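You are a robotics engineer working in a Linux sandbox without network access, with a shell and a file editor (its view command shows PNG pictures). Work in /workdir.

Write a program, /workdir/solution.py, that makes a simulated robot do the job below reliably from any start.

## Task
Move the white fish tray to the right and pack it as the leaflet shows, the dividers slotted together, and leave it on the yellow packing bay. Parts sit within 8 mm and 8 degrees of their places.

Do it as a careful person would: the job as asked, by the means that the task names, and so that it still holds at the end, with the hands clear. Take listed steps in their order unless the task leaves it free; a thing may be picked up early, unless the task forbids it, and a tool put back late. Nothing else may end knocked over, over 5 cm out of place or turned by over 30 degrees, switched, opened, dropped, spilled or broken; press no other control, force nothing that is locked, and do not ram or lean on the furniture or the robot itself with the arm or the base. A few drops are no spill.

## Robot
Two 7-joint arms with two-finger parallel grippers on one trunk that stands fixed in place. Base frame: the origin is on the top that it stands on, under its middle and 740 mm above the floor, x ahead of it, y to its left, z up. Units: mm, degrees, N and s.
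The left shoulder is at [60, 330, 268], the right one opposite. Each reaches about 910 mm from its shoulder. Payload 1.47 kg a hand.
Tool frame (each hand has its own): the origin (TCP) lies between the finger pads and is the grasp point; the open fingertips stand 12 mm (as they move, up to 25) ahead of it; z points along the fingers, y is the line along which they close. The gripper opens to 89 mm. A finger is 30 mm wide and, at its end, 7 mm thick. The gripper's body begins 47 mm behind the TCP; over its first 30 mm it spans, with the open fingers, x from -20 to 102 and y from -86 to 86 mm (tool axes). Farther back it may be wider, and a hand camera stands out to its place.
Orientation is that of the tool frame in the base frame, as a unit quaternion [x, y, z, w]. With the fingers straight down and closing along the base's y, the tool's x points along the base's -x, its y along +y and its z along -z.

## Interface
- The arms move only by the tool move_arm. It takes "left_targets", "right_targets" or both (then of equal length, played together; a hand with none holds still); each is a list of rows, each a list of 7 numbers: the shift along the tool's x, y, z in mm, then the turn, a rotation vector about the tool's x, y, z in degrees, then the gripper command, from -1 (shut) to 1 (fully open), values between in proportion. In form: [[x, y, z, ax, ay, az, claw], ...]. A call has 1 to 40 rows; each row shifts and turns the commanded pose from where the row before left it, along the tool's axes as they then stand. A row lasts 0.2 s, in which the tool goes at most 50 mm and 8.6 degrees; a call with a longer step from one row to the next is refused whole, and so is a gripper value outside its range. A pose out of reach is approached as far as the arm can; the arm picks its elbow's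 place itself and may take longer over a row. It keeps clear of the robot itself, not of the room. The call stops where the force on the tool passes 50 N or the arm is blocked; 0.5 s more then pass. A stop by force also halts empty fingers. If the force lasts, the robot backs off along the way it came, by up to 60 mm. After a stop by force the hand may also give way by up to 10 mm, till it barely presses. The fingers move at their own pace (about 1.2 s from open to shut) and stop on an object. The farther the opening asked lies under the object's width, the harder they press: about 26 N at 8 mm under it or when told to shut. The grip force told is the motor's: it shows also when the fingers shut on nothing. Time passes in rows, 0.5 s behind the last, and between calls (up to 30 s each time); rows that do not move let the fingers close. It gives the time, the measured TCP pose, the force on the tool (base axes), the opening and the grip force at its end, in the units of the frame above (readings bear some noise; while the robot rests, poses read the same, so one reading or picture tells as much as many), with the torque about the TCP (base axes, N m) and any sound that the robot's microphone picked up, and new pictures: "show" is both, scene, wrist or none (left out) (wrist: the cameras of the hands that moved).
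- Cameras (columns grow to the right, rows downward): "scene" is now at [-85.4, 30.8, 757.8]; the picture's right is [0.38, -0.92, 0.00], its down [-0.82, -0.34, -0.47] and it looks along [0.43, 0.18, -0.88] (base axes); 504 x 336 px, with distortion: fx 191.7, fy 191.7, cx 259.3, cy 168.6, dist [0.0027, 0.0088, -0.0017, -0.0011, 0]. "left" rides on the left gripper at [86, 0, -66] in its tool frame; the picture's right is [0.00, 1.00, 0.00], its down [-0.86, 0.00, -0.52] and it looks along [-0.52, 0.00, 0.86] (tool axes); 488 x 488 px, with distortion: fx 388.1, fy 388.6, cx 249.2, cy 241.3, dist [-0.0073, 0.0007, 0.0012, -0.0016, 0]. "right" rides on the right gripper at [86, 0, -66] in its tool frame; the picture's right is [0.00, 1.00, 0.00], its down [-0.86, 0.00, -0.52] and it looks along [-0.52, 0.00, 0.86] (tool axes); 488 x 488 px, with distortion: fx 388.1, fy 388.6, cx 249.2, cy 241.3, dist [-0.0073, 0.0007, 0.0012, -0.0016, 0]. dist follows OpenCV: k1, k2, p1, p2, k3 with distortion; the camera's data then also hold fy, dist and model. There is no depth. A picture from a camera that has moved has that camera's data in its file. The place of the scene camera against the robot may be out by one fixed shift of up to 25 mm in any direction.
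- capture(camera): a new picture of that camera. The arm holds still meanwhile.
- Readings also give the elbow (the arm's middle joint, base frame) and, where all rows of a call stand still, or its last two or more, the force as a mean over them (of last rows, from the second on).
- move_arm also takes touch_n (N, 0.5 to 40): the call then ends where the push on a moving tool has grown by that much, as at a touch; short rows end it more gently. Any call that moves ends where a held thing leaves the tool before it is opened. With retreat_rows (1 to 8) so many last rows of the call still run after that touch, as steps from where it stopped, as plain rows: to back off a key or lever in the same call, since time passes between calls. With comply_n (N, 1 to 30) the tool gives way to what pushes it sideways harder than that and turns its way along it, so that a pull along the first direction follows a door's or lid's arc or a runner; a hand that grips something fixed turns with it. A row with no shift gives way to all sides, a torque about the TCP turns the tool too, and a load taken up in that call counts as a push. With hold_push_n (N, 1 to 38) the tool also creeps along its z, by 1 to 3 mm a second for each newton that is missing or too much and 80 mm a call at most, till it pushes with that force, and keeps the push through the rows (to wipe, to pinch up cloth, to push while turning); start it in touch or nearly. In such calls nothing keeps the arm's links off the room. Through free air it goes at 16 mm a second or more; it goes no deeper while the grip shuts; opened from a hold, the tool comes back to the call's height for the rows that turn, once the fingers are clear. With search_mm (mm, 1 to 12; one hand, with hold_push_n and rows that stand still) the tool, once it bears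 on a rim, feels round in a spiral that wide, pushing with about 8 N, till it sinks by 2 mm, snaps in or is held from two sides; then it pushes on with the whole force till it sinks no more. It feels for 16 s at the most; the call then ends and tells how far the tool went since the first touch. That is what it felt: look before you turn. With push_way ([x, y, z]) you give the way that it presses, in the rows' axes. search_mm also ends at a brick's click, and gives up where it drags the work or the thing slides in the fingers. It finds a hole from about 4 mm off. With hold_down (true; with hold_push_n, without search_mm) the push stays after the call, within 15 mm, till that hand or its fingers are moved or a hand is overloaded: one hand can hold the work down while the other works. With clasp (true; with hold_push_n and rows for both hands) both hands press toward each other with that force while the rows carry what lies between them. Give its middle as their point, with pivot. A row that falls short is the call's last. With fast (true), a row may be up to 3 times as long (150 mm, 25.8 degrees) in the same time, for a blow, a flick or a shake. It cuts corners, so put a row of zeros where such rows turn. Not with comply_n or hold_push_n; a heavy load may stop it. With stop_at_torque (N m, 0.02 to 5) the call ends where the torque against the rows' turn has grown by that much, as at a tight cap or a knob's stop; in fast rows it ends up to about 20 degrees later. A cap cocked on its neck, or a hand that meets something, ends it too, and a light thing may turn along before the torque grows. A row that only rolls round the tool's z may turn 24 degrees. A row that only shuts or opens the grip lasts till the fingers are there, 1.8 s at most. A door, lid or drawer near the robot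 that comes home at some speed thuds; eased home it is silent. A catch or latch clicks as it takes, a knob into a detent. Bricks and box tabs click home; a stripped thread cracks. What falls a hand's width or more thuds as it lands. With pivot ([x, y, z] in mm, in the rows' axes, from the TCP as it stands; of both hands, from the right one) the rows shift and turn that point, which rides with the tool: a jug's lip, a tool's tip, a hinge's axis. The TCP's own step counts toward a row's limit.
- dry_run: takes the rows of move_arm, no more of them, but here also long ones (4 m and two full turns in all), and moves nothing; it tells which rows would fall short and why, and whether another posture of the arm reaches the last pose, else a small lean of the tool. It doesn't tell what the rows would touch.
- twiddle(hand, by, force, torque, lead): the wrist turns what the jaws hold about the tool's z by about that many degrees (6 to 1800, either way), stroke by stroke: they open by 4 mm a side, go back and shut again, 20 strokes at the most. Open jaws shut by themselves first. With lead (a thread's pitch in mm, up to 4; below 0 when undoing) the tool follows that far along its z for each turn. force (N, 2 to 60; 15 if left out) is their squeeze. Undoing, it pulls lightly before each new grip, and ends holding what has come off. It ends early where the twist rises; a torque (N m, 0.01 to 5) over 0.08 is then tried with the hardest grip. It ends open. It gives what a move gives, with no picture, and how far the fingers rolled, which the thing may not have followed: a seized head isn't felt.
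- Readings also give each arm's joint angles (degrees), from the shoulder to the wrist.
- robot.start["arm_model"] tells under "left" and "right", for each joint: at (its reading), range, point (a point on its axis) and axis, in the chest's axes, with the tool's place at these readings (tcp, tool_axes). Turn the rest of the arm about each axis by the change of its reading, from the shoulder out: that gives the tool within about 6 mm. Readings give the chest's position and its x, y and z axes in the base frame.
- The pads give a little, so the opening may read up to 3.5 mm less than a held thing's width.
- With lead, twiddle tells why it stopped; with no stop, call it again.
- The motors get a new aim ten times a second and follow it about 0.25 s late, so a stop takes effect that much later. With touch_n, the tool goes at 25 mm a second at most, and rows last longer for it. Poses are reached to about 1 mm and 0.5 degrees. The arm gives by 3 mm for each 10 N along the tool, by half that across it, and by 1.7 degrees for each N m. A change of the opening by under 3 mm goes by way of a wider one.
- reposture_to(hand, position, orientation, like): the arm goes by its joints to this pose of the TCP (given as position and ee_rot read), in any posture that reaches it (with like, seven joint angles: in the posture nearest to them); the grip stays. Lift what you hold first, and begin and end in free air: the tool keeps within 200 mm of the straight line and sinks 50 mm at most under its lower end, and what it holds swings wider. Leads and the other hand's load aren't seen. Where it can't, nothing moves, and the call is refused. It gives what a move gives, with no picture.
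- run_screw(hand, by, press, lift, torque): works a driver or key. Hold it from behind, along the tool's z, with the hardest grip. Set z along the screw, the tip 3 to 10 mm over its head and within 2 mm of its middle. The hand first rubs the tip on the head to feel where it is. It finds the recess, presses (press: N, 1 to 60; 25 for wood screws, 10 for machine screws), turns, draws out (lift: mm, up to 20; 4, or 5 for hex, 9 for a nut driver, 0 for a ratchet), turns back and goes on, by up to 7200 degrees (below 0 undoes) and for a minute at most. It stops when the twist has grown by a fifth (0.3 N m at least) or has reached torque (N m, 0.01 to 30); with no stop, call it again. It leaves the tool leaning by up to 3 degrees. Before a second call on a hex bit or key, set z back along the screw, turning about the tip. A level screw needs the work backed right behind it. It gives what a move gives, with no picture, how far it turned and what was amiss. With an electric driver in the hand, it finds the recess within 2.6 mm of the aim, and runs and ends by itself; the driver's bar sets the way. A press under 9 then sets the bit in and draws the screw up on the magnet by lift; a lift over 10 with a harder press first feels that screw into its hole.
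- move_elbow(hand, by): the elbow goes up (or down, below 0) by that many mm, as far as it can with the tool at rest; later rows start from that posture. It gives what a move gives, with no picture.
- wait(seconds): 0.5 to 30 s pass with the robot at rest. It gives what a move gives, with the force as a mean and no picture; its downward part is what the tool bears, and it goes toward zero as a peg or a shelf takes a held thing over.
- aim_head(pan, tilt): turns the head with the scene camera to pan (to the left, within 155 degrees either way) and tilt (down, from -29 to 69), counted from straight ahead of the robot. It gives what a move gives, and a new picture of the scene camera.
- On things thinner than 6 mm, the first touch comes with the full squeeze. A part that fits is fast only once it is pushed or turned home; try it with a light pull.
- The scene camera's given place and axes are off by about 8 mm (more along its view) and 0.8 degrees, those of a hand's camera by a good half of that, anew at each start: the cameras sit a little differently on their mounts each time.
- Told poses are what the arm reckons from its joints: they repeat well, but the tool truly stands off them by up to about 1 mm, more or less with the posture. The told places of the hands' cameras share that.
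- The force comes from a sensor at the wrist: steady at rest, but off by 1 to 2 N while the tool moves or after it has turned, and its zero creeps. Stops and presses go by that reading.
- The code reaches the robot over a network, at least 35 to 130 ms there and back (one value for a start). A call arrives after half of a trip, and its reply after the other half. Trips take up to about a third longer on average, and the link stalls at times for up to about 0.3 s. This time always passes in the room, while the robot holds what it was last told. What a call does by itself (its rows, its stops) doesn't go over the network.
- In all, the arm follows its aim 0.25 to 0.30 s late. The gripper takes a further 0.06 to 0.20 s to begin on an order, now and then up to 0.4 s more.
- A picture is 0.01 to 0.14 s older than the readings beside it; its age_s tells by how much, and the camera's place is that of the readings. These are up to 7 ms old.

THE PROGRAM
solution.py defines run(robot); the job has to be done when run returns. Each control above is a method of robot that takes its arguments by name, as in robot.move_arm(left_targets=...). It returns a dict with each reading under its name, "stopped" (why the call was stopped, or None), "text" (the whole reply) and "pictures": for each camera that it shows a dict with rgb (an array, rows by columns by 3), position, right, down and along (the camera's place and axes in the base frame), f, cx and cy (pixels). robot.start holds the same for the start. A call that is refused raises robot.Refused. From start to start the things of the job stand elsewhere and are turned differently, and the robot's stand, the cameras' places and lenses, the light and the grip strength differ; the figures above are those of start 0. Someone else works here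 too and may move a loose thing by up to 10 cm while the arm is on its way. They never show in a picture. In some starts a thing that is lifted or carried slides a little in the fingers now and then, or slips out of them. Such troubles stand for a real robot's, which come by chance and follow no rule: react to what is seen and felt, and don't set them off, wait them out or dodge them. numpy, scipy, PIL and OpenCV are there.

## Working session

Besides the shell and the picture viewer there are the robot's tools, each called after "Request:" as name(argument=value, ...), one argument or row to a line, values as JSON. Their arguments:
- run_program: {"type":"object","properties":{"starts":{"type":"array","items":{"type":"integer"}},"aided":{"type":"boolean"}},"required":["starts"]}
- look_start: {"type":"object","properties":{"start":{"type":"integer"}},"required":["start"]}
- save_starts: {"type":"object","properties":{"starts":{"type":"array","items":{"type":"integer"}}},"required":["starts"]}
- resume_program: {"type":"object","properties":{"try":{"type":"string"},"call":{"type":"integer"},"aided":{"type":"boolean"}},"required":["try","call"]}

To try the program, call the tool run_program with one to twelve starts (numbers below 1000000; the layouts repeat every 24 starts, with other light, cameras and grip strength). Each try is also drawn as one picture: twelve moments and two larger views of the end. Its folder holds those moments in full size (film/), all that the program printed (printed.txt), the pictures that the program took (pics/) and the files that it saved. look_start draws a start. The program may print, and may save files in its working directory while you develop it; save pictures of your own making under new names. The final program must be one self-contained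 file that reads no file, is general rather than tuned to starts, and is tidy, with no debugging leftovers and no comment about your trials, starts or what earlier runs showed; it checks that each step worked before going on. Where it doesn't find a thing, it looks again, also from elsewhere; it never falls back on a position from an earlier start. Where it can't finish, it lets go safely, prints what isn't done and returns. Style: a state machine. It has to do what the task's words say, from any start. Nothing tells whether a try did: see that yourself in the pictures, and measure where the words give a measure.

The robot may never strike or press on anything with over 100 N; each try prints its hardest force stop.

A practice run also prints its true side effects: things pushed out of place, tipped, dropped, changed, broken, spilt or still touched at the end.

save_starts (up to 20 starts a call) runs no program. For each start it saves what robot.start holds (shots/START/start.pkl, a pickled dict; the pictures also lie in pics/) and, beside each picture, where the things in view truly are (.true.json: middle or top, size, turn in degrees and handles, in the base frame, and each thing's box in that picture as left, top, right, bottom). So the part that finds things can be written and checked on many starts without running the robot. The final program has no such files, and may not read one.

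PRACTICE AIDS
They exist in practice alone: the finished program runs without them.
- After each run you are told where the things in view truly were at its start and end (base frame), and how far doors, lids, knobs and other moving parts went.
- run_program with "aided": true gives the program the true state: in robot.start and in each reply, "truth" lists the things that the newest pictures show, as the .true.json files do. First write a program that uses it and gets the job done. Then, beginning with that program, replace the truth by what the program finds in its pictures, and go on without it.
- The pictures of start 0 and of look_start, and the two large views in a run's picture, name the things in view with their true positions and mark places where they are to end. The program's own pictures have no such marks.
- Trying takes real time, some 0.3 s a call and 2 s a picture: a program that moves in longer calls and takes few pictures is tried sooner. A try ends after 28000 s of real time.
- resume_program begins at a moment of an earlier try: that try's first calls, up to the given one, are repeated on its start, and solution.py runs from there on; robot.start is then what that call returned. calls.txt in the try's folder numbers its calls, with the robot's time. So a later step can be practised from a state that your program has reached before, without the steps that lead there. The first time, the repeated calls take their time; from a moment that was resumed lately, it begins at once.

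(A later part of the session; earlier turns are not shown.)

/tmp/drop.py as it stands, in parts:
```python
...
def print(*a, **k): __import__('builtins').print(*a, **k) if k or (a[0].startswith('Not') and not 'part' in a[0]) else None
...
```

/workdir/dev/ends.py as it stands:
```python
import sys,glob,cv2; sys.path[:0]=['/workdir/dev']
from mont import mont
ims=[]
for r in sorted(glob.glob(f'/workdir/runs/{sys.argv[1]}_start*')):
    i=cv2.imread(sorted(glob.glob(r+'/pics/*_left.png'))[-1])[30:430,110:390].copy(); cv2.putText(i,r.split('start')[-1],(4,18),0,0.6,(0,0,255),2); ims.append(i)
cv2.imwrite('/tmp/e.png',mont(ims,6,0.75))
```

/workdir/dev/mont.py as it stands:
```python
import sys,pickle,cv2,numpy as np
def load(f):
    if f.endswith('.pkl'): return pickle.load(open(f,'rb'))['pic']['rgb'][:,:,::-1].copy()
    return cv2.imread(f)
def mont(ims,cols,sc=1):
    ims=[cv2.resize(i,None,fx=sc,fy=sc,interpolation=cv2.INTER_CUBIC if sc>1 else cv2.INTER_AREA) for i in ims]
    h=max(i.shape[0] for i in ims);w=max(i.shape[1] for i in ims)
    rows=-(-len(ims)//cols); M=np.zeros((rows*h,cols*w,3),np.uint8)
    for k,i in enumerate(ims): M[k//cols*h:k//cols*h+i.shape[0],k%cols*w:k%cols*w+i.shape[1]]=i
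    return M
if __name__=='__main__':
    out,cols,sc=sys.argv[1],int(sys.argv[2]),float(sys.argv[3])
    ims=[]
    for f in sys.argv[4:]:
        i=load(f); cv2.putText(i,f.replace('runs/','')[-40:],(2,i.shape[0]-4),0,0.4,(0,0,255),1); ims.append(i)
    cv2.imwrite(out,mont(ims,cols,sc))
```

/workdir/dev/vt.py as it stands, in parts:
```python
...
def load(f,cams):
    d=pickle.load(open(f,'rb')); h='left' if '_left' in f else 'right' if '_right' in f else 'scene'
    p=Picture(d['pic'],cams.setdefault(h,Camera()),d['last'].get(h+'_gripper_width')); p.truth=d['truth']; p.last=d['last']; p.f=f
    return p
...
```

View /tmp/e.png

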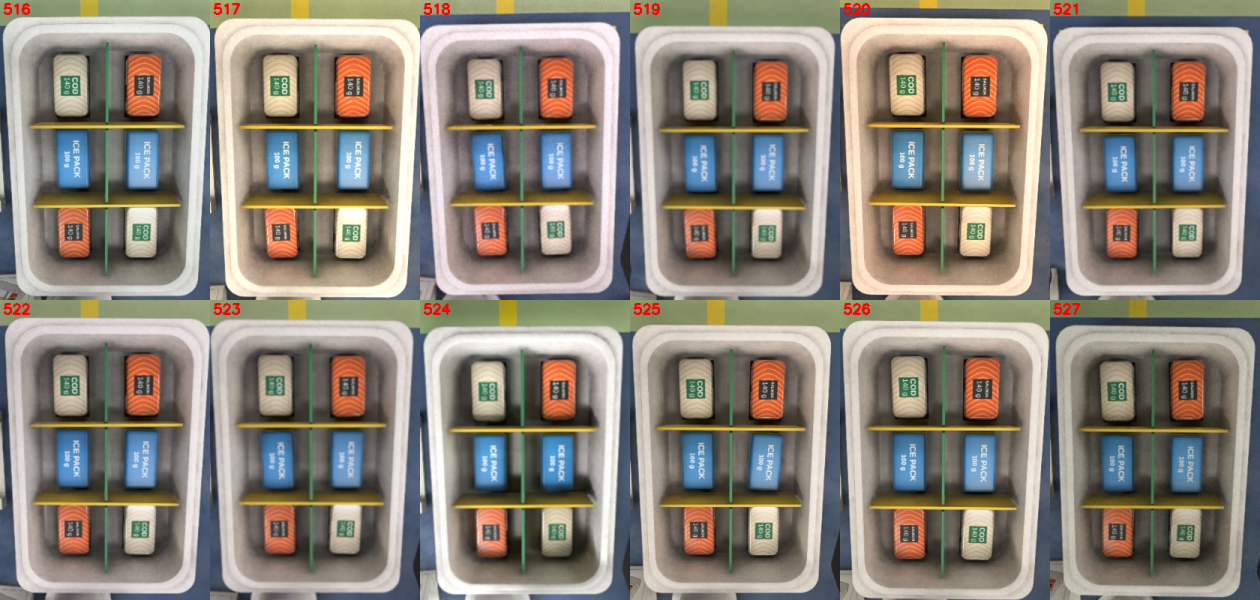

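```bash
cd /workdir && ls shots | head -40; ls runs | tail -15; ls shots/0 shots/0/pics; python3 - <<'E'
import json,glob,os
for s in sorted(int(x) for x in os.listdir('shots') if x.isdigit()):
    if s>23: continue
    things={}
    for f in glob.glob(f'shots/{s}/**/*.true.json',recursive=True):
        d=json.load(open(f))
        L=d if isinstance(d,list) else d.get('things',d)
        for t in L:
            things[t['name']]=t
    if s==0:
        for k,t in things.items(): print(k,t)
    print(s,[(k,t.get('middle',t.get('top')),t.get('turn')) for k,t in things.items() if 'bay' in k or 'tray' in k])
E
```

```text
0
1
10
11
12
13
14
15
16
17
18
19
2
20
21
22
23
3
4
5
6
7
8
9
039_start415
040_start415
041_start8
042_start516
042_start517
042_start518
042_start519
042_start520
042_start521
042_start522
042_start523
042_start524
042_start525
042_start526
042_start527
shots/0:
pics
start.pkl

shots/0/pics:
000_left.json
000_left.png
000_left.true.json
000_right.json
000_right.png
000_right.true.json
000_scene.json
000_scene.png
000_scene.true.json
yellow packing bay {'name': 'yellow packing bay', 'top': [315.0, 275.0, 0.0], 'size': [320.0, 444.0], 'yaw': 90.0}
white fish tray {'name': 'white fish tray', 'centre': [318.0, -71.0, 55.0], 'size': [400.0, 275.0, 110.0], 'yaw': -171.0, 'tilt': 0, 'foot_top_z': [0.0, 110.0]}
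long divider {'name': 'long divider', 'centre': [336.0, 452.0, 35.0], 'size': [344.0, 4.0, 70.0], 'yaw': -177.0, 'tilt': 0, 'foot_top_z': [0.0, 70.0], 'box': [216, -10, 241, 256]}
short divider {'name': 'short divider', 'centre': [335.0, 539.0, 41.0], 'size': [219.0, 4.0, 70.0], 'yaw': -180.0, 'tilt': 0, 'foot_top_z': [6.0, 76.0], 'box': [308, -9, 347, 203]}
salmon portion {'name': 'salmon portion', 'centre': [475.0, 602.0, 15.0], 'size': [98.0, 56.0, 30.0], 'yaw': 172.0, 'tilt': 0, 'foot_top_z': [0.0, 30.0], 'box': [329, 155, 403, 248]}
cod portion {'name': 'cod portion', 'centre': [340.0, 609.0, 15.0], 'size': [98.0, 56.0, 30.0], 'yaw': -168.0, 'tilt': 0, 'foot_top_z': [0.0, 30.0], 'box': [358, 8, 430, 130]}
small ice pack {'name': 'small ice pack', 'centre': [459.0, 733.0, 12.0], 'size': [98.0, 54.0, 24.0], 'yaw': 160.0, 'tilt': 0, 'foot_top_z': [0.0, 24.0], 'box': [439, 142, 499, 237]}
0 [('yellow packing bay', [315.0, 275.0, 0.0], None), ('white fish tray', None, None)]
1 [('yellow packing bay', [315.0, 275.0, 0.0], None), ('white fish tray', None, None)]
2 [('yellow packing bay', [365.0, 225.0, 0.0], None), ('white fish tray', None, None)]
3 [('yellow packing bay', [315.0, 275.0, 0.0], None), ('white fish tray', None, None)]
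4 [('yellow packing bay', [315.0, 275.0, 0.0], None), ('white fish tray', None, None)]
5 [('yellow packing bay', [365.0, 275.0, 0.0], None), ('white fish tray', None, None)]
6 [('yellow packing bay', [315.0, 275.0, 0.0], None), ('white fish tray', None, None)]
7 [('yellow packing bay', [365.0, 275.0, 0.0], None), ('white fish tray', None, None)]
8 [('yellow packing bay', [365.0, 225.0, 0.0], None), ('white fish tray', None, None)]
9 [('yellow packing bay', [365.0, 275.0, 0.0], None), ('white fish tray', None, None)]
10 [('yellow packing bay', [365.0, 275.0, 0.0], None), ('white fish tray', None, None)]
11 [('yellow packing bay', [315.0, 275.0, 0.0], None), ('white fish tray', None, None)]
12 [('yellow packing bay', [315.0, 275.0, 0.0], None), ('white fish tray', None, None)]
13 [('yellow packing bay', [315.0, 275.0, 0.0], None), ('white fish tray', None, None)]
14 [('yellow packing bay', [365.0, 225.0, 0.0], None), ('white fish tray', None, None)]
15 [('yellow packing bay', [315.0, 275.0, 0.0], None), ('white fish tray', None, None)]
16 [('yellow packing bay', [365.0, 275.0, 0.0], None), ('white fish tray', None, None)]
17 [('yellow packing bay', [365.0, 275.0, 0.0], None), ('white fish tray', None, None)]
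18 [('yellow packing bay', [315.0, 275.0, 0.0], None), ('white fish tray', None, None)]
19 [('yellow packing bay', [315.0, 275.0, 0.0], None), ('white fish tray', None, None)]
20 [('yellow packing bay', [315.0, 275.0, 0.0], None), ('white fish tray', None, None)]
21 [('yellow packing bay', [315.0, 275.0, 0.0], None), ('white fish tray', None, None)]
22 [('yellow packing bay', [315.0, 275.0, 0.0], None), ('white fish tray', None, None)]
23 [('yellow packing bay', [365.0, 275.0, 0.0], None), ('white fish tray', None, None)]
```

```bash
cd /workdir && ls runs/042_start516 runs/042_start516/film | head -50
```

```text
runs/042_start516:
calls.txt
film
film.png
pics
printed.txt
solution.py

runs/042_start516/film:
00_0s.png
01_22s.png
02_44s.png
03_67s.png
04_93s.png
05_113s.png
06_150s.png
07_177s.png
08_225s.png
09_284s.png
10_341s.png
11_417s.png
```

View /workdir/start0/pics/000_scene.png

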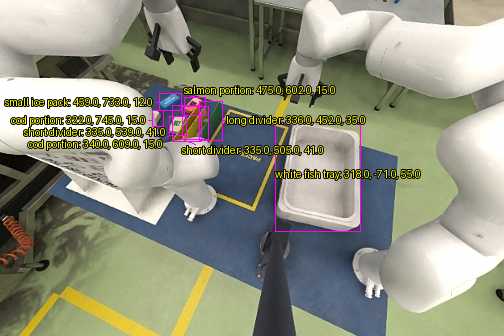

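View /workdir/runs/042_start516/film.png

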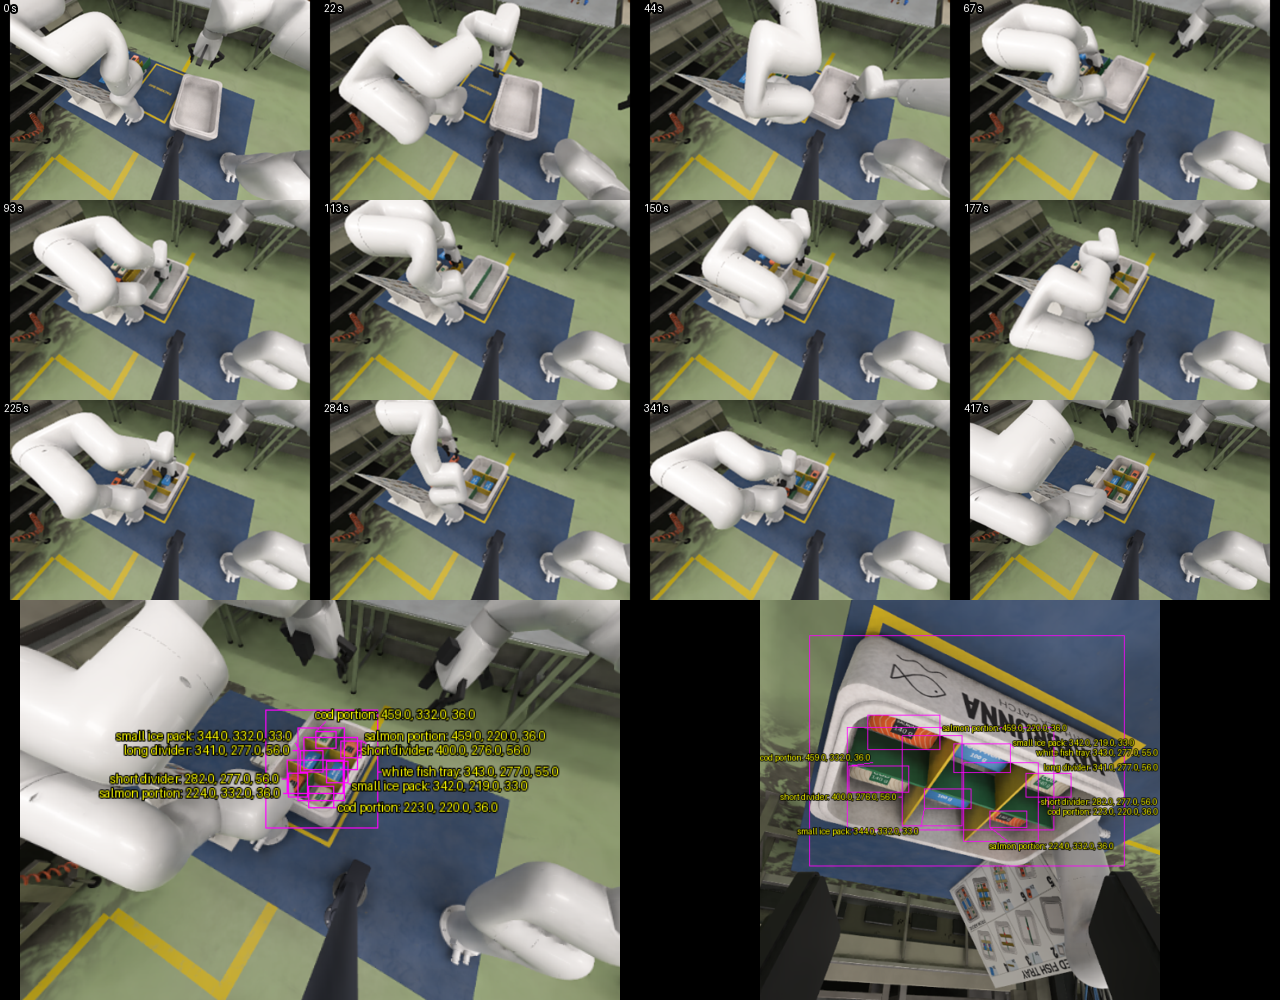

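Request:
run_program(
  starts=[504,505,506,507,508,509,510,511,512,513,514,515],
)

```text
start 504: the program ran to its end; ended at 463 s after 262 calls; force stops 0; side effects: none; picture: runs/043_start504/film.png
truly, at the start (base frame, mm): yellow packing bay top [315.0, 275.0, 0.0], turned 90.0 degrees; white fish tray middle [318.0, -71.0, 55.0], turned -171.0 degrees; long divider middle [336.0, 452.0, 35.0], turned -177.0 degrees; short divider middle [335.0, 505.0, 41.0], turned -180.0 degrees; short divider middle [335.0, 539.0, 41.0], turned -180.0 degrees; salmon portion middle [475.0, 602.0, 15.0], turned 172.0 degrees; cod portion middle [322.0, 745.0, 15.0], turned -170.0 degrees; small ice pack middle [459.0, 733.0, 12.0], turned 160.0 degrees; salmon portion middle [177.0, 612.0, 15.0], turned -178.0 degrees; cod portion middle [340.0, 609.0, 15.0], turned -168.0 degrees; small ice pack middle [183.0, 740.0, 12.0], turned -176.0 degrees; leaflet middle [2.0, 650.0, 133.0], turned 91.0 degrees
truly, at the end (base frame, mm): white fish tray middle [341.0, 276.0, 55.0], turned 180.0 degrees; long divider middle [341.0, 276.0, 56.0], turned -180.0 degrees; short divider middle [400.0, 276.0, 56.0], turned -90.0 degrees; short divider middle [282.0, 276.0, 56.0], turned -90.0 degrees; salmon portion middle [458.0, 218.0, 36.0], turned -180.0 degrees; cod portion middle [223.0, 219.0, 36.0], turned 179.0 degrees; small ice pack middle [342.0, 218.0, 33.0], turned 180.0 degrees; salmon portion middle [224.0, 333.0, 36.0], turned -180.0 degrees; cod portion middle [460.0, 329.0, 36.0], turned 179.0 degrees; small ice pack middle [342.0, 332.0, 33.0], turned -180.0 degrees

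start 505: the program ran to its end; ended at 426 s after 243 calls; force stops 0; side effects: none; picture: runs/043_start505/film.png
truly, at the start (base frame, mm): yellow packing bay top [315.0, 275.0, 0.0], turned 90.0 degrees; white fish tray middle [288.0, -43.0, 55.0], turned -164.0 degrees; long divider middle [335.0, 471.0, 41.0], turned -180.0 degrees; short divider middle [335.0, 505.0, 41.0], turned -180.0 degrees; short divider middle [335.0, 539.0, 41.0], turned -180.0 degrees; salmon portion middle [451.0, 602.0, 15.0], turned 175.0 degrees; cod portion middle [337.0, 719.0, 15.0], turned 175.0 degrees; small ice pack middle [461.0, 693.0, 12.0], turned 174.0 degrees; salmon portion middle [189.0, 593.0, 15.0], turned -169.0 degrees; cod portion middle [317.0, 635.0, 15.0], turned 177.0 degrees; small ice pack middle [212.0, 726.0, 12.0], turned -175.0 degrees; leaflet middle [1.0, 631.0, 133.0], turned 88.0 degrees
truly, at the end (base frame, mm): yellow packing bay top [315.0, 275.0, 0.0], turned 90.0 degrees; white fish tray middle [343.0, 276.0, 55.0], turned 180.0 degrees; long divider middle [342.0, 278.0, 56.0], turned 180.0 degrees; short divider middle [401.0, 278.0, 56.0], turned -90.0 degrees; short divider middle [284.0, 279.0, 56.0], turned -90.0 degrees; salmon portion middle [459.0, 221.0, 36.0], turned -179.0 degrees; cod portion middle [227.0, 220.0, 36.0], turned 179.0 degrees; small ice pack middle [342.0, 219.0, 33.0], turned 180.0 degrees; salmon portion middle [225.0, 334.0, 36.0], turned 179.0 degrees; cod portion middle [459.0, 332.0, 36.0], turned -180.0 degrees; small ice pack middle [343.0, 335.0, 33.0], turned -180.0 degrees

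start 506: the program ran to its end; ended at 700 s after 375 calls; force stops 0; side effects: none; picture: runs/043_start506/film.png
truly, at the start (base frame, mm): yellow packing bay top [365.0, 225.0, 0.0], turned 90.0 degrees; white fish tray middle [290.0, -37.0, 55.0], turned 163.0 degrees; long divider middle [380.0, 395.0, 35.0], turned -179.0 degrees; short divider middle [385.0, 455.0, 41.0], turned -180.0 degrees; short divider middle [385.0, 489.0, 41.0], turned -180.0 degrees; salmon portion middle [533.0, 555.0, 15.0], turned -178.0 degrees; cod portion middle [374.0, 650.0, 15.0], turned 179.0 degrees; small ice pack middle [508.0, 693.0, 12.0], turned 162.0 degrees; salmon portion middle [254.0, 562.0, 15.0], turned -175.0 degrees; cod portion middle [381.0, 563.0, 15.0], turned 177.0 degrees; small ice pack middle [257.0, 685.0, 12.0], turned 178.0 degrees; leaflet middle [69.0, 607.0, 133.0], turned 86.0 degrees
truly, at the end (base frame, mm): white fish tray middle [366.0, 226.0, 55.0], turned -180.0 degrees; long divider middle [366.0, 226.0, 56.0], turned -180.0 degrees; short divider middle [425.0, 226.0, 56.0], turned -90.0 degrees; short divider middle [308.0, 226.0, 56.0], turned -90.0 degrees; salmon portion middle [484.0, 170.0, 36.0], turned 179.0 degrees; cod portion middle [249.0, 170.0, 36.0], turned 178.0 degrees; small ice pack middle [367.0, 283.0, 33.0], turned -180.0 degrees; salmon portion middle [248.0, 283.0, 36.0], turned -180.0 degrees; cod portion middle [483.0, 284.0, 36.0], turned 180.0 degrees; small ice pack middle [365.0, 169.0, 33.0], turned 179.0 degrees
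pick: the fingers have no room beside the salmon portion
pick: stopped in row 5 (left hand): the held thing left the tool; the commanded pose is now the measured one
pick: stopped in row 9 (left hand): the held thing left the tool; the commanded pose is now the measured one
pick: stopped in row 3 (left hand): the held thing left the tool; the commanded pose is now the measured one
pick: stopped in row 5 (left hand): the held thing left the tool; the commanded pose is now the measured one
lay_in: stopped in row 3 (left hand): the held thing left the tool; the commanded pose is now the measured one

start 507: the program ran to its end; ended at 467 s after 256 calls; force stops 0; side effects: none; picture: runs/043_start507/film.png
truly, at the start (base frame, mm): yellow packing bay top [315.0, 275.0, 0.0], turned 90.0 degrees; white fish tray middle [301.0, 62.0, 55.0], turned -168.0 degrees; long divider middle [335.0, 471.0, 41.0], turned -180.0 degrees; short divider middle [335.0, 505.0, 41.0], turned -180.0 degrees; short divider middle [335.0, 539.0, 41.0], turned -180.0 degrees; salmon portion middle [485.0, 612.0, 15.0], turned 168.0 degrees; cod portion middle [334.0, 737.0, 15.0], turned 167.0 degrees; small ice pack middle [481.0, 705.0, 12.0], turned 178.0 degrees; salmon portion middle [188.0, 606.0, 15.0], turned 173.0 degrees; cod portion middle [317.0, 606.0, 15.0], turned -179.0 degrees; small ice pack middle [203.0, 714.0, 12.0], turned -143.0 degrees; leaflet middle [1.0, 665.0, 133.0], turned 96.0 degrees
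truly, at the end (base frame, mm): yellow packing bay top [315.0, 275.0, 0.0], turned 90.0 degrees; white fish tray middle [343.0, 277.0, 55.0], turned -180.0 degrees; long divider middle [342.0, 279.0, 56.0], turned -180.0 degrees; short divider middle [400.0, 279.0, 56.0], turned -90.0 degrees; short divider middle [283.0, 279.0, 56.0], turned -90.0 degrees; salmon portion middle [459.0, 221.0, 36.0], turned 179.0 degrees; cod portion middle [225.0, 220.0, 36.0], turned 179.0 degrees; small ice pack middle [342.0, 221.0, 33.0], turned 180.0 degrees; salmon portion middle [224.0, 336.0, 36.0], turned -180.0 degrees; cod portion middle [459.0, 334.0, 36.0], turned -179.0 degrees; small ice pack middle [343.0, 334.0, 33.0], turned -180.0 degrees
pick: the fingers have no room beside the cod portion

start 508: the program ran to its end; ended at 532 s after 302 calls; force stops 0; side effects: none; picture: runs/043_start508/film.png
truly, at the start (base frame, mm): yellow packing bay top [315.0, 275.0, 0.0], turned 90.0 degrees; white fish tray middle [335.0, 68.0, 55.0], turned 178.0 degrees; long divider middle [341.0, 452.0, 35.0], turned -179.0 degrees; short divider middle [335.0, 505.0, 41.0], turned -180.0 degrees; short divider middle [335.0, 539.0, 41.0], turned -180.0 degrees; salmon portion middle [460.0, 605.0, 15.0], turned 177.0 degrees; cod portion middle [339.0, 735.0, 15.0], turned -167.0 degrees; small ice pack middle [481.0, 724.0, 12.0], turned 159.0 degrees; salmon portion middle [191.0, 609.0, 15.0], turned -179.0 degrees; cod portion middle [325.0, 625.0, 15.0], turned -177.0 degrees; small ice pack middle [195.0, 719.0, 12.0], turned -160.0 degrees; leaflet middle [2.0, 664.0, 133.0], turned 97.0 degrees
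truly, at the end (base frame, mm): white fish tray middle [341.0, 276.0, 55.0], turned 180.0 degrees; long divider middle [341.0, 276.0, 56.0], turned -180.0 degrees; short divider middle [400.0, 276.0, 56.0], turned -90.0 degrees; short divider middle [282.0, 276.0, 56.0], turned -90.0 degrees; salmon portion middle [457.0, 221.0, 36.0], turned 179.0 degrees; cod portion middle [222.0, 223.0, 36.0], turned -179.0 degrees; small ice pack middle [342.0, 334.0, 33.0], turned 179.0 degrees; salmon portion middle [223.0, 334.0, 36.0], turned -180.0 degrees; cod portion middle [458.0, 333.0, 36.0], turned -180.0 degrees; small ice pack middle [342.0, 221.0, 33.0], turned -179.0 degrees
pick: the fingers missed the salmon portion
pick: stopped in row 5 (left hand): the held thing left the tool; the commanded pose is now the measured one

start 509: the program ran to its end; ended at 475 s after 256 calls; force stops 0; side effects: none; picture: runs/043_start509/film.png
truly, at the start (base frame, mm): yellow packing bay top [365.0, 275.0, 0.0], turned 90.0 degrees; white fish tray middle [336.0, -58.0, 55.0], turned -164.0 degrees; long divider middle [385.0, 471.0, 41.0], turned -180.0 degrees; short divider middle [385.0, 505.0, 41.0], turned -180.0 degrees; short divider middle [385.0, 539.0, 41.0], turned -180.0 degrees; salmon portion middle [515.0, 614.0, 15.0], turned -177.0 degrees; cod portion middle [372.0, 726.0, 15.0], turned 171.0 degrees; small ice pack middle [529.0, 721.0, 12.0], turned 155.0 degrees; salmon portion middle [233.0, 610.0, 15.0], turned -180.0 degrees; cod portion middle [362.0, 602.0, 15.0], turned 180.0 degrees; small ice pack middle [230.0, 730.0, 12.0], turned 170.0 degrees; leaflet middle [40.0, 638.0, 133.0], turned 94.0 degrees
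truly, at the end (base frame, mm): yellow packing bay top [365.0, 275.0, 0.0], turned 90.0 degrees; white fish tray middle [366.0, 277.0, 55.0], turned 180.0 degrees; long divider middle [367.0, 276.0, 56.0], turned -180.0 degrees; short divider middle [308.0, 276.0, 56.0], turned -90.0 degrees; short divider middle [425.0, 276.0, 56.0], turned -90.0 degrees; salmon portion middle [482.0, 220.0, 36.0], turned -179.0 degrees; cod portion middle [250.0, 220.0, 36.0], turned -180.0 degrees; small ice pack middle [365.0, 219.0, 33.0], turned -178.0 degrees; salmon portion middle [250.0, 334.0, 36.0], turned -180.0 degrees; cod portion middle [483.0, 333.0, 36.0], turned -180.0 degrees; small ice pack middle [366.0, 333.0, 33.0], turned -179.0 degrees
pick: the fingers have no room beside the salmon portion

start 510: the program ran to its end; ended at 469 s after 259 calls; force stops 0; side effects: none; picture: runs/043_start510/film.png
truly, at the start (base frame, mm): yellow packing bay top [315.0, 275.0, 0.0], turned 90.0 degrees; white fish tray middle [272.0, 78.0, 55.0], turned -176.0 degrees; long divider middle [333.0, 449.0, 35.0], turned -176.0 degrees; short divider middle [335.0, 505.0, 41.0], turned -180.0 degrees; short divider middle [335.0, 539.0, 41.0], turned -180.0 degrees; salmon portion middle [480.0, 596.0, 15.0], turned 168.0 degrees; cod portion middle [323.0, 720.0, 15.0], turned -178.0 degrees; small ice pack middle [479.0, 701.0, 12.0], turned 154.0 degrees; salmon portion middle [203.0, 606.0, 15.0], turned -178.0 degrees; cod portion middle [321.0, 599.0, 15.0], turned -177.0 degrees; small ice pack middle [203.0, 729.0, 12.0], turned -180.0 degrees; leaflet middle [9.0, 614.0, 133.0], turned 85.0 degrees
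truly, at the end (base frame, mm): white fish tray middle [342.0, 277.0, 55.0], turned 180.0 degrees; long divider middle [343.0, 278.0, 56.0], turned 180.0 degrees; short divider middle [401.0, 277.0, 56.0], turned -90.0 degrees; short divider middle [284.0, 278.0, 56.0], turned -90.0 degrees; salmon portion middle [459.0, 222.0, 36.0], turned 180.0 degrees; cod portion middle [224.0, 221.0, 36.0], turned 179.0 degrees; small ice pack middle [341.0, 221.0, 33.0], turned 180.0 degrees; salmon portion middle [226.0, 335.0, 36.0], turned -179.0 degrees; cod portion middle [458.0, 335.0, 36.0], turned -180.0 degrees; small ice pack middle [344.0, 335.0, 33.0], turned 180.0 degrees

start 511: the program ran to its end; ended at 467 s after 255 calls; force stops 0; side effects: none; picture: runs/043_start511/film.png
truly, at the start (base frame, mm): yellow packing bay top [365.0, 275.0, 0.0], turned 90.0 degrees; white fish tray middle [289.0, 11.0, 55.0], turned 165.0 degrees; long divider middle [385.0, 471.0, 41.0], turned -180.0 degrees; short divider middle [385.0, 505.0, 41.0], turned -180.0 degrees; short divider middle [385.0, 539.0, 41.0], turned -180.0 degrees; salmon portion middle [526.0, 616.0, 15.0], turned 177.0 degrees; cod portion middle [377.0, 738.0, 15.0], turned 150.0 degrees; small ice pack middle [533.0, 721.0, 12.0], turned -179.0 degrees; salmon portion middle [256.0, 612.0, 15.0], turned 175.0 degrees; cod portion middle [407.0, 614.0, 15.0], turned -176.0 degrees; small ice pack middle [238.0, 701.0, 12.0], turned -167.0 degrees; leaflet middle [56.0, 628.0, 133.0], turned 92.0 degrees
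truly, at the end (base frame, mm): white fish tray middle [366.0, 276.0, 55.0], turned -180.0 degrees; long divider middle [367.0, 276.0, 56.0], turned 180.0 degrees; short divider middle [425.0, 276.0, 56.0], turned -90.0 degrees; short divider middle [308.0, 276.0, 56.0], turned -90.0 degrees; salmon portion middle [482.0, 220.0, 36.0], turned -180.0 degrees; cod portion middle [247.0, 219.0, 36.0], turned 180.0 degrees; small ice pack middle [365.0, 334.0, 33.0], turned -180.0 degrees; salmon portion middle [249.0, 332.0, 36.0], turned -179.0 degrees; cod portion middle [482.0, 332.0, 36.0], turned -180.0 degrees; small ice pack middle [365.0, 220.0, 33.0], turned -179.0 degrees
pick: the fingers have no room beside the cod portion

start 512: the program ran to its end; ended at 574 s after 307 calls; force stops 0; side effects: none; picture: runs/043_start512/film.png
truly, at the start (base frame, mm): yellow packing bay top [365.0, 225.0, 0.0], turned 90.0 degrees; white fish tray middle [262.0, -82.0, 55.0], turned -179.0 degrees; long divider middle [416.0, 398.0, 35.0], turned -173.0 degrees; short divider middle [385.0, 455.0, 41.0], turned -180.0 degrees; short divider middle [385.0, 489.0, 41.0], turned -180.0 degrees; salmon portion middle [509.0, 547.0, 15.0], turned 172.0 degrees; cod portion middle [392.0, 656.0, 15.0], turned -180.0 degrees; small ice pack middle [535.0, 642.0, 12.0], turned 169.0 degrees; salmon portion middle [249.0, 544.0, 15.0], turned -168.0 degrees; cod portion middle [392.0, 577.0, 15.0], turned 179.0 degrees; small ice pack middle [252.0, 631.0, 12.0], turned 179.0 degrees; leaflet middle [45.0, 617.0, 133.0], turned 85.0 degrees
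truly, at the end (base frame, mm): yellow packing bay top [365.0, 225.0, 0.0], turned 90.0 degrees; white fish tray middle [366.0, 227.0, 55.0], turned 180.0 degrees; long divider middle [365.0, 227.0, 56.0], turned 180.0 degrees; short divider middle [423.0, 227.0, 56.0], turned -90.0 degrees; short divider middle [306.0, 228.0, 56.0], turned -91.0 degrees; salmon portion middle [483.0, 171.0, 36.0], turned 180.0 degrees; cod portion middle [248.0, 172.0, 36.0], turned 178.0 degrees; small ice pack middle [367.0, 284.0, 33.0], turned 179.0 degrees; salmon portion middle [250.0, 283.0, 36.0], turned 180.0 degrees; cod portion middle [483.0, 283.0, 36.0], turned 179.0 degrees; small ice pack middle [366.0, 170.0, 33.0], turned 180.0 degrees
pick: stopped in row 3 (left hand): the held thing left the tool; the commanded pose is now the measured one
pick: stopped in row 5 (left hand): the held thing left the tool; the commanded pose is now the measured one

start 513: the program ran to its end; ended at 460 s after 259 calls; force stops 0; side effects: none; picture: runs/043_start513/film.png
truly, at the start (base frame, mm): yellow packing bay top [365.0, 275.0, 0.0], turned 90.0 degrees; white fish tray middle [306.0, -11.0, 55.0], turned -161.0 degrees; long divider middle [377.0, 454.0, 35.0], turned -180.0 degrees; short divider middle [385.0, 505.0, 41.0], turned -180.0 degrees; short divider middle [385.0, 539.0, 41.0], turned -180.0 degrees; salmon portion middle [499.0, 591.0, 15.0], turned 171.0 degrees; cod portion middle [387.0, 711.0, 15.0], turned 177.0 degrees; small ice pack middle [525.0, 692.0, 12.0], turned -163.0 degrees; salmon portion middle [260.0, 611.0, 15.0], turned 176.0 degrees; cod portion middle [380.0, 610.0, 15.0], turned -177.0 degrees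; small ice pack middle [254.0, 705.0, 12.0], turned -157.0 degrees; leaflet middle [47.0, 649.0, 133.0], turned 84.0 degrees
truly, at the end (base frame, mm): yellow packing bay top [365.0, 275.0, 0.0], turned 90.0 degrees; white fish tray middle [365.0, 277.0, 55.0], turned -180.0 degrees; long divider middle [364.0, 279.0, 56.0], turned -180.0 degrees; short divider middle [422.0, 279.0, 56.0], turned -90.0 degrees; short divider middle [306.0, 279.0, 56.0], turned -90.0 degrees; salmon portion middle [482.0, 221.0, 36.0], turned -180.0 degrees; cod portion middle [248.0, 220.0, 36.0], turned 180.0 degrees; small ice pack middle [366.0, 333.0, 33.0], turned 180.0 degrees; salmon portion middle [249.0, 334.0, 36.0], turned -179.0 degrees; cod portion middle [481.0, 335.0, 36.0], turned -180.0 degrees; small ice pack middle [364.0, 222.0, 33.0], turned 180.0 degrees

start 514: the program ran to its end; ended at 580 s after 314 calls; force stops 0; side effects: none; picture: runs/043_start514/film.png
truly, at the start (base frame, mm): yellow packing bay top [365.0, 275.0, 0.0], turned 90.0 degrees; white fish tray middle [332.0, 53.0, 55.0], turned -164.0 degrees; long divider middle [380.0, 450.0, 35.0], turned 176.0 degrees; short divider middle [385.0, 505.0, 41.0], turned -180.0 degrees; short divider middle [385.0, 539.0, 41.0], turned -180.0 degrees; salmon portion middle [517.0, 596.0, 15.0], turned 168.0 degrees; cod portion middle [375.0, 697.0, 15.0], turned -173.0 degrees; small ice pack middle [526.0, 715.0, 12.0], turned 161.0 degrees; salmon portion middle [260.0, 600.0, 15.0], turned -172.0 degrees; cod portion middle [383.0, 613.0, 15.0], turned -180.0 degrees; small ice pack middle [250.0, 695.0, 12.0], turned -177.0 degrees; leaflet middle [85.0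, 658.0, 133.0], turned 91.0 degrees
truly, at the end (base frame, mm): white fish tray middle [366.0, 277.0, 55.0], turned 180.0 degrees; long divider middle [367.0, 278.0, 56.0], turned -180.0 degrees; short divider middle [425.0, 278.0, 56.0], turned -90.0 degrees; short divider middle [308.0, 278.0, 56.0], turned -90.0 degrees; salmon portion middle [249.0, 335.0, 36.0], turned -179.0 degrees; cod portion middle [246.0, 221.0, 36.0], turned 178.0 degrees; small ice pack middle [364.0, 335.0, 33.0], turned 179.0 degrees; salmon portion middle [481.0, 219.0, 36.0], turned 179.0 degrees; cod portion middle [482.0, 333.0, 36.0], turned 179.0 degrees; small ice pack middle [365.0, 221.0, 33.0], turned 179.0 degrees
pick: stopped in row 5 (left hand): the held thing left the tool; the commanded pose is now the measured one
pick: the fingers have no room beside the salmon portion
pick: the left arm does not reach its goal

start 515: the program ran to its end; ended at 444 s after 239 calls; force stops 0; side effects: none; picture: runs/043_start515/film.png
truly, at the start (base frame, mm): yellow packing bay top [315.0, 275.0, 0.0], turned 90.0 degrees; white fish tray middle [332.0, -31.0, 55.0], turned -177.0 degrees; long divider middle [335.0, 471.0, 41.0], turned -180.0 degrees; short divider middle [335.0, 505.0, 41.0], turned -180.0 degrees; short divider middle [335.0, 539.0, 41.0], turned -180.0 degrees; salmon portion middle [483.0, 604.0, 15.0], turned -164.0 degrees; cod portion middle [329.0, 713.0, 15.0], turned -158.0 degrees; small ice pack middle [480.0, 727.0, 12.0], turned 179.0 degrees; cod portion middle [355.0, 609.0, 15.0], turned -176.0 degrees
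truly, at the end (base frame, mm): white fish tray middle [342.0, 276.0, 55.0], turned 180.0 degrees; long divider middle [343.0, 275.0, 56.0], turned 180.0 degrees; short divider middle [401.0, 275.0, 56.0], turned -90.0 degrees; short divider middle [284.0, 276.0, 56.0], turned -90.0 degrees; salmon portion middle [458.0, 221.0, 36.0], turned 178.0 degrees; cod portion middle [223.0, 221.0, 36.0], turned 180.0 degrees; small ice pack middle [342.0, 332.0, 33.0], turned -180.0 degrees; salmon portion middle [225.0, 333.0, 36.0], turned 180.0 degrees; cod portion middle [459.0, 332.0, 36.0], turned 180.0 degrees; small ice pack middle [342.0, 220.0, 33.0], turned 180.0 degrees
```

```bash
cd /workdir && python3 - <<'E'
import math
R={
504:[(341,276),(341,276),(400,276),(282,276),(458,218),(223,219),(342,218),(224,333),(460,329),(342,332)],
505:[(343,276),(342,278),(401,278),(284,279),(459,221),(227,220),(342,219),(225,334),(459,332),(343,335)],
506:[(366,226),(366,226),(425,226),(308,226),(484,170),(249,170),(367,283),(248,283),(483,284),(365,169)],
507:[(343,277),(342,279),(400,279),(283,279),(459,221),(225,220),(342,221),(224,336),(459,334),(343,334)],
508:[(341,276),(341,276),(400,276),(282,276),(457,221),(222,223),(342,334),(223,334),(458,333),(342,221)],
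509:[(366,277),(367,276),(308,276),(425,276),(482,220),(250,220),(365,219),(250,334),(483,333),(366,333)],
510:[(342,277),(343,278),(401,277),(284,278),(459,222),(224,221),(341,221),(226,335),(458,335),(344,335)],
511:[(366,276),(367,276),(425,276),(308,276),(482,220),(247,219),(365,334),(249,332),(482,332),(365,220)],
512:[(366,227),(365,227),(423,227),(306,228),(483,171),(248,172),(367,284),(250,283),(483,283),(366,170)],
513:[(365,277),(364,279),(422,279),(306,279),(482,221),(248,220),(366,333),(249,334),(481,335),(364,222)],
514:[(366,277),(367,278),(425,278),(308,278),(249,335),(246,221),(364,335),(481,219),(482,333),(365,221)],
515:[(342,276),(343,275),(401,275),(284,276),(458,221),(223,221),(342,332),(225,333),(459,332),(342,220)]}
G={'L':[(0,0)],'S':[(58.4,0),(-58.4,0)],'a':[(116.7,-56.5),(-116.7,56.5)],'c':[(116.7,56.5),(-116.7,-56.5)],'i':[(0,56.5),(0,-56.5)]}
for s,(t,*P) in R.items():
    print(s,round(max(min(math.hypot(p[0]-t[0]-g[0],p[1]-t[1]-g[1]) for g in G[k]) for k,p in zip('LSSaciaci',P)),1))
E
python3 dev/ends.py 043; cmp solution.py runs/043_start515/solution.py && cmp solution.py runs/042_start516/solution.py && echo same; grep -c "Not done" runs/04[23]_*/printed.txt | grep -v ':0'; for d in runs/04[23]_*; do echo "$d: $(cut -c1-75 $d/printed.txt | tr '\n' '|')"; done
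```

```text
504 4.2
505 3.1
506 1.5
507 3.4
508 4.2
509 1.8
510 2.5
511 2.4
512 2.0
513 2.4
514 3.3
515 2.7
same
runs/042_start516: 
runs/042_start517: pick: stopped in row 2 (left hand): the held thing left the tool; the comma|
runs/042_start518: pick: stopped in row 4 (left hand): the held thing left the tool; the comma|
runs/042_start519: 
runs/042_start520: 
runs/042_start521: 
runs/042_start522: 
runs/042_start523: lay_in: stopped in row 3 (left hand): the held thing left the tool; the com|
runs/042_start524: 
runs/042_start525: 
runs/042_start526: 
runs/042_start527: pick: the part has slipped out of the fingers|recover: stopped in row 2 (left hand): the held thing left the tool; the co|pick: the fingers have no room beside the salmon portion|lay_in: stopped in row 15 (left hand): the held thing left the tool; the co|
runs/043_start504: 
runs/043_start505: 
runs/043_start506: pick: the fingers have no room beside the salmon portion|pick: stopped in row 5 (left hand): the held thing left the tool; the comma|pick: stopped in row 9 (left hand): the held thing left the tool; the comma|pick: stopped in row 3 (left hand): the held thing left the tool; the comma|pick: stopped in row 5 (left hand): the held thing left the tool; the comma|lay_in: stopped in row 3 (left hand): the held thing left the tool; the com|
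runs/043_start507: pick: the fingers have no room beside the cod portion|
runs/043_start508: pick: the fingers missed the salmon portion|pick: stopped in row 5 (left hand): the held thing left the tool; the comma|
runs/043_start509: pick: the fingers have no room beside the salmon portion|
runs/043_start510: 
runs/043_start511: pick: the fingers have no room beside the cod portion|
runs/043_start512: pick: stopped in row 3 (left hand): the held thing left the tool; the comma|pick: stopped in row 5 (left hand): the held thing left the tool; the comma|
runs/043_start513: 
runs/043_start514: pick: stopped in row 5 (left hand): the held thing left the tool; the comma|pick: the fingers have no room beside the salmon portion|pick: the left arm does not reach its goal|
runs/043_start515: 
```

View /tmp/e.png

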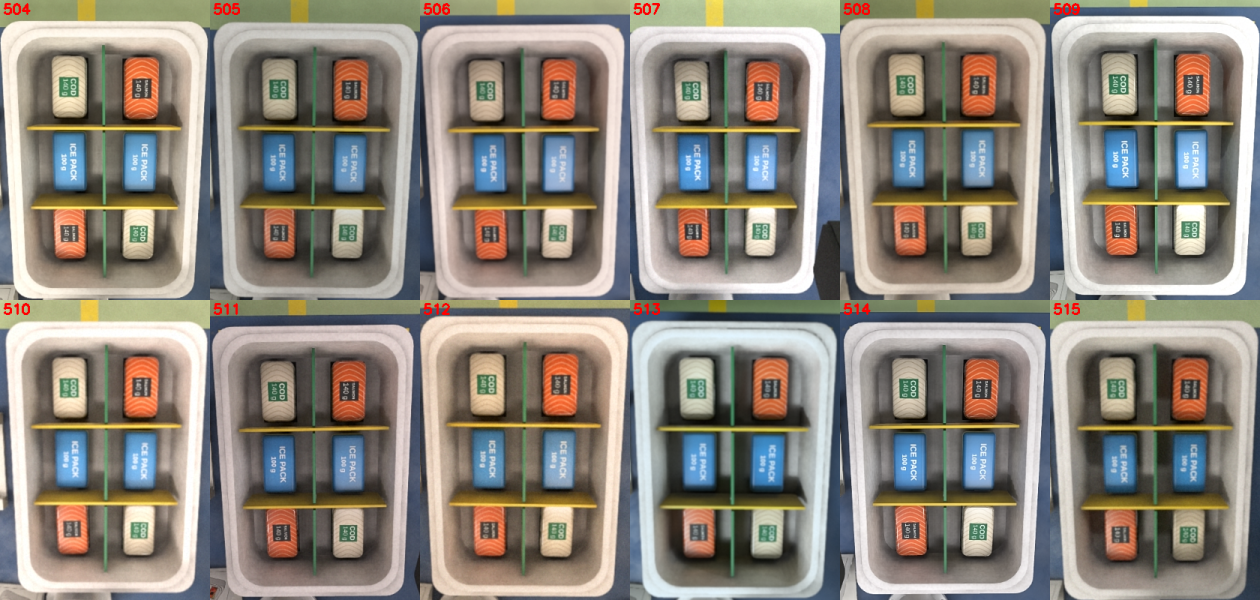

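```bash
cd /workdir && head -c 1500 runs/043_start507/calls.txt; echo; cat dev/mont.py | head -30; for s in 507 509 511 508; do echo == $s; grep -n -i "stop" runs/043_start$s/calls.txt | cut -c1-220 | tail -14; done; ls runs/043_start507/pics | head -8; ls runs/043_start507/pics | wc -l
```

```text
1 2.2 s move_arm
2 5.6 s reposture_to
3 8.6 s reposture_to
4 11.0 s move_arm
5 11.1 s capture
6 14.6 s move_arm
7 14.6 s capture
8 16.7 s move_arm
9 16.8 s capture
10 20.5 s move_arm
11 20.6 s capture
12 23.1 s move_arm
13 23.2 s capture
14 27.7 s move_arm
15 27.8 s capture
16 30.6 s move_arm
17 34.0 s move_arm
18 34.8 s move_arm
19 34.9 s capture
20 39.6 s move_arm
21 39.7 s capture
22 41.3 s move_arm
23 42.5 s move_arm
24 44.4 s move_arm
25 46.3 s move_arm
26 50.1 s move_arm
27 50.2 s capture
28 52.3 s move_arm
29 52.4 s capture
30 54.2 s move_arm
31 56.1 s move_arm
32 58.8 s move_arm
33 61.3 s move_arm
34 61.4 s capture
35 61.6 s capture
36 64.1 s reposture_to
37 64.2 s capture
38 68.1 s move_arm
39 68.2 s capture
40 71.5 s move_arm
41 74.6 s move_arm
42 76.2 s move_arm
43 77.6 s move_arm
44 79.3 s move_arm
45 81.7 s move_arm
46 81.8 s capture
47 83.3 s move_arm
48 86.2 s move_arm
49 88.8 s move_arm
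50 89.6 s move_arm
51 90.5 s move_arm
52 91.3 s move_arm
53 100.0 s move_arm
54 101.1 s move_arm
55 102.4 s move_arm
56 103.4 s move_arm
57 104.9 s move_arm
58 106.4 s move_arm
59 107.8 s move_arm
60 109.8 s move_arm
61 110.0 s capture
62 110.1 s capture
63 112.8 s reposture_to
64 112.9 s capture
65 116.6 s move_arm
66 116.9 s capture
67 120.4 s move_arm
68 123.4 s move_arm
69 125.1 s move_arm
70 126.5 s move_arm
71 128.3 s move_arm
72 130.9 s move_arm
73 131.1 s capture
74 134.2 s move_arm
75 136.8 s move_arm
76 140.4 s move_arm
77 141.3 s move_arm
78 149.9 s move_arm
79 151.0
import sys,pickle,cv2,numpy as np
def load(f):
    if f.endswith('.pkl'): return pickle.load(open(f,'rb'))['pic']['rgb'][:,:,::-1].copy()
    return cv2.imread(f)
def mont(ims,cols,sc=1):
    ims=[cv2.resize(i,None,fx=sc,fy=sc,interpolation=cv2.INTER_CUBIC if sc>1 else cv2.INTER_AREA) for i in ims]
    h=max(i.shape[0] for i in ims);w=max(i.shape[1] for i in ims)
    rows=-(-len(ims)//cols); M=np.zeros((rows*h,cols*w,3),np.uint8)
    for k,i in enumerate(ims): M[k//cols*h:k//cols*h+i.shape[0],k%cols*w:k%cols*w+i.shape[1]]=i
    return M
if __name__=='__main__':
    out,cols,sc=sys.argv[1],int(sys.argv[2]),float(sys.argv[3])
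    ims=[]
    for f in sys.argv[4:]:
        i=load(f); cv2.putText(i,f.replace('runs/','')[-40:],(2,i.shape[0]-4),0,0.4,(0,0,255),1); ims.append(i)
    cv2.imwrite(out,mont(ims,cols,sc))
== 507
== 509
== 511
== 508
000_left.json
000_left.png
000_right.json
000_right.png
000_scene.json
000_scene.png
007_left.json
007_left.png
152
```

```bash
cd /workdir && python3 - <<'E'
import json,glob,sys,cv2
sys.path.insert(0,'dev')
from mont import mont
ims=[]
for s in (507,509,511,508):
    row=[]
    for f in sorted(glob.glob(f'runs/043_start{s}/pics/*_left.json')):
        d=json.load(open(f)); p=d['position']
        if p[2]<200 and p[1]>520:
            print(s,f[-14:],[round(x) for x in p])
            i=cv2.imread(f[:-5]+'.png'); cv2.putText(i,f'{s} {f[-13:-10]}',(5,30),0,1,(0,0,255),2); row.append(i)
    row=row[2:8]
    while len(row)<6: row.append(row[0]*0)
    ims+=row
cv2.imwrite('/tmp/m.png',mont(ims,6,0.55))
E
```

```text
507 /144_left.json [566, 703, 167]
507 /168_left.json [270, 765, 167]
507 /191_left.json [567, 594, 172]
507 /214_left.json [290, 593, 148]
507 /238_left.json [402, 606, 174]
507 /255_left.json [455, 642, 174]
507 /277_left.json [434, 716, 150]
509 /147_left.json [605, 685, 167]
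509 /170_left.json [316, 714, 167]
509 /195_left.json [603, 619, 173]
509 /218_left.json [340, 610, 148]
509 /234_left.json [337, 680, 148]
509 /257_left.json [448, 602, 174]
509 /279_left.json [476, 709, 147]
511 /143_left.json [324, 721, 167]
511 /168_left.json [620, 724, 167]
511 /191_left.json [615, 612, 172]
511 /214_left.json [361, 605, 149]
511 /237_left.json [495, 620, 173]
511 /261_left.json [469, 685, 147]
511 /277_left.json [486, 742, 149]
508 /171_left.json [277, 750, 167]
508 /194_left.json [564, 693, 168]
508 /217_left.json [550, 600, 173]
508 /241_left.json [298, 610, 147]
508 /258_left.json [324, 685, 149]
508 /280_left.json [412, 630, 173]
508 /303_left.json [442, 759, 148]
```

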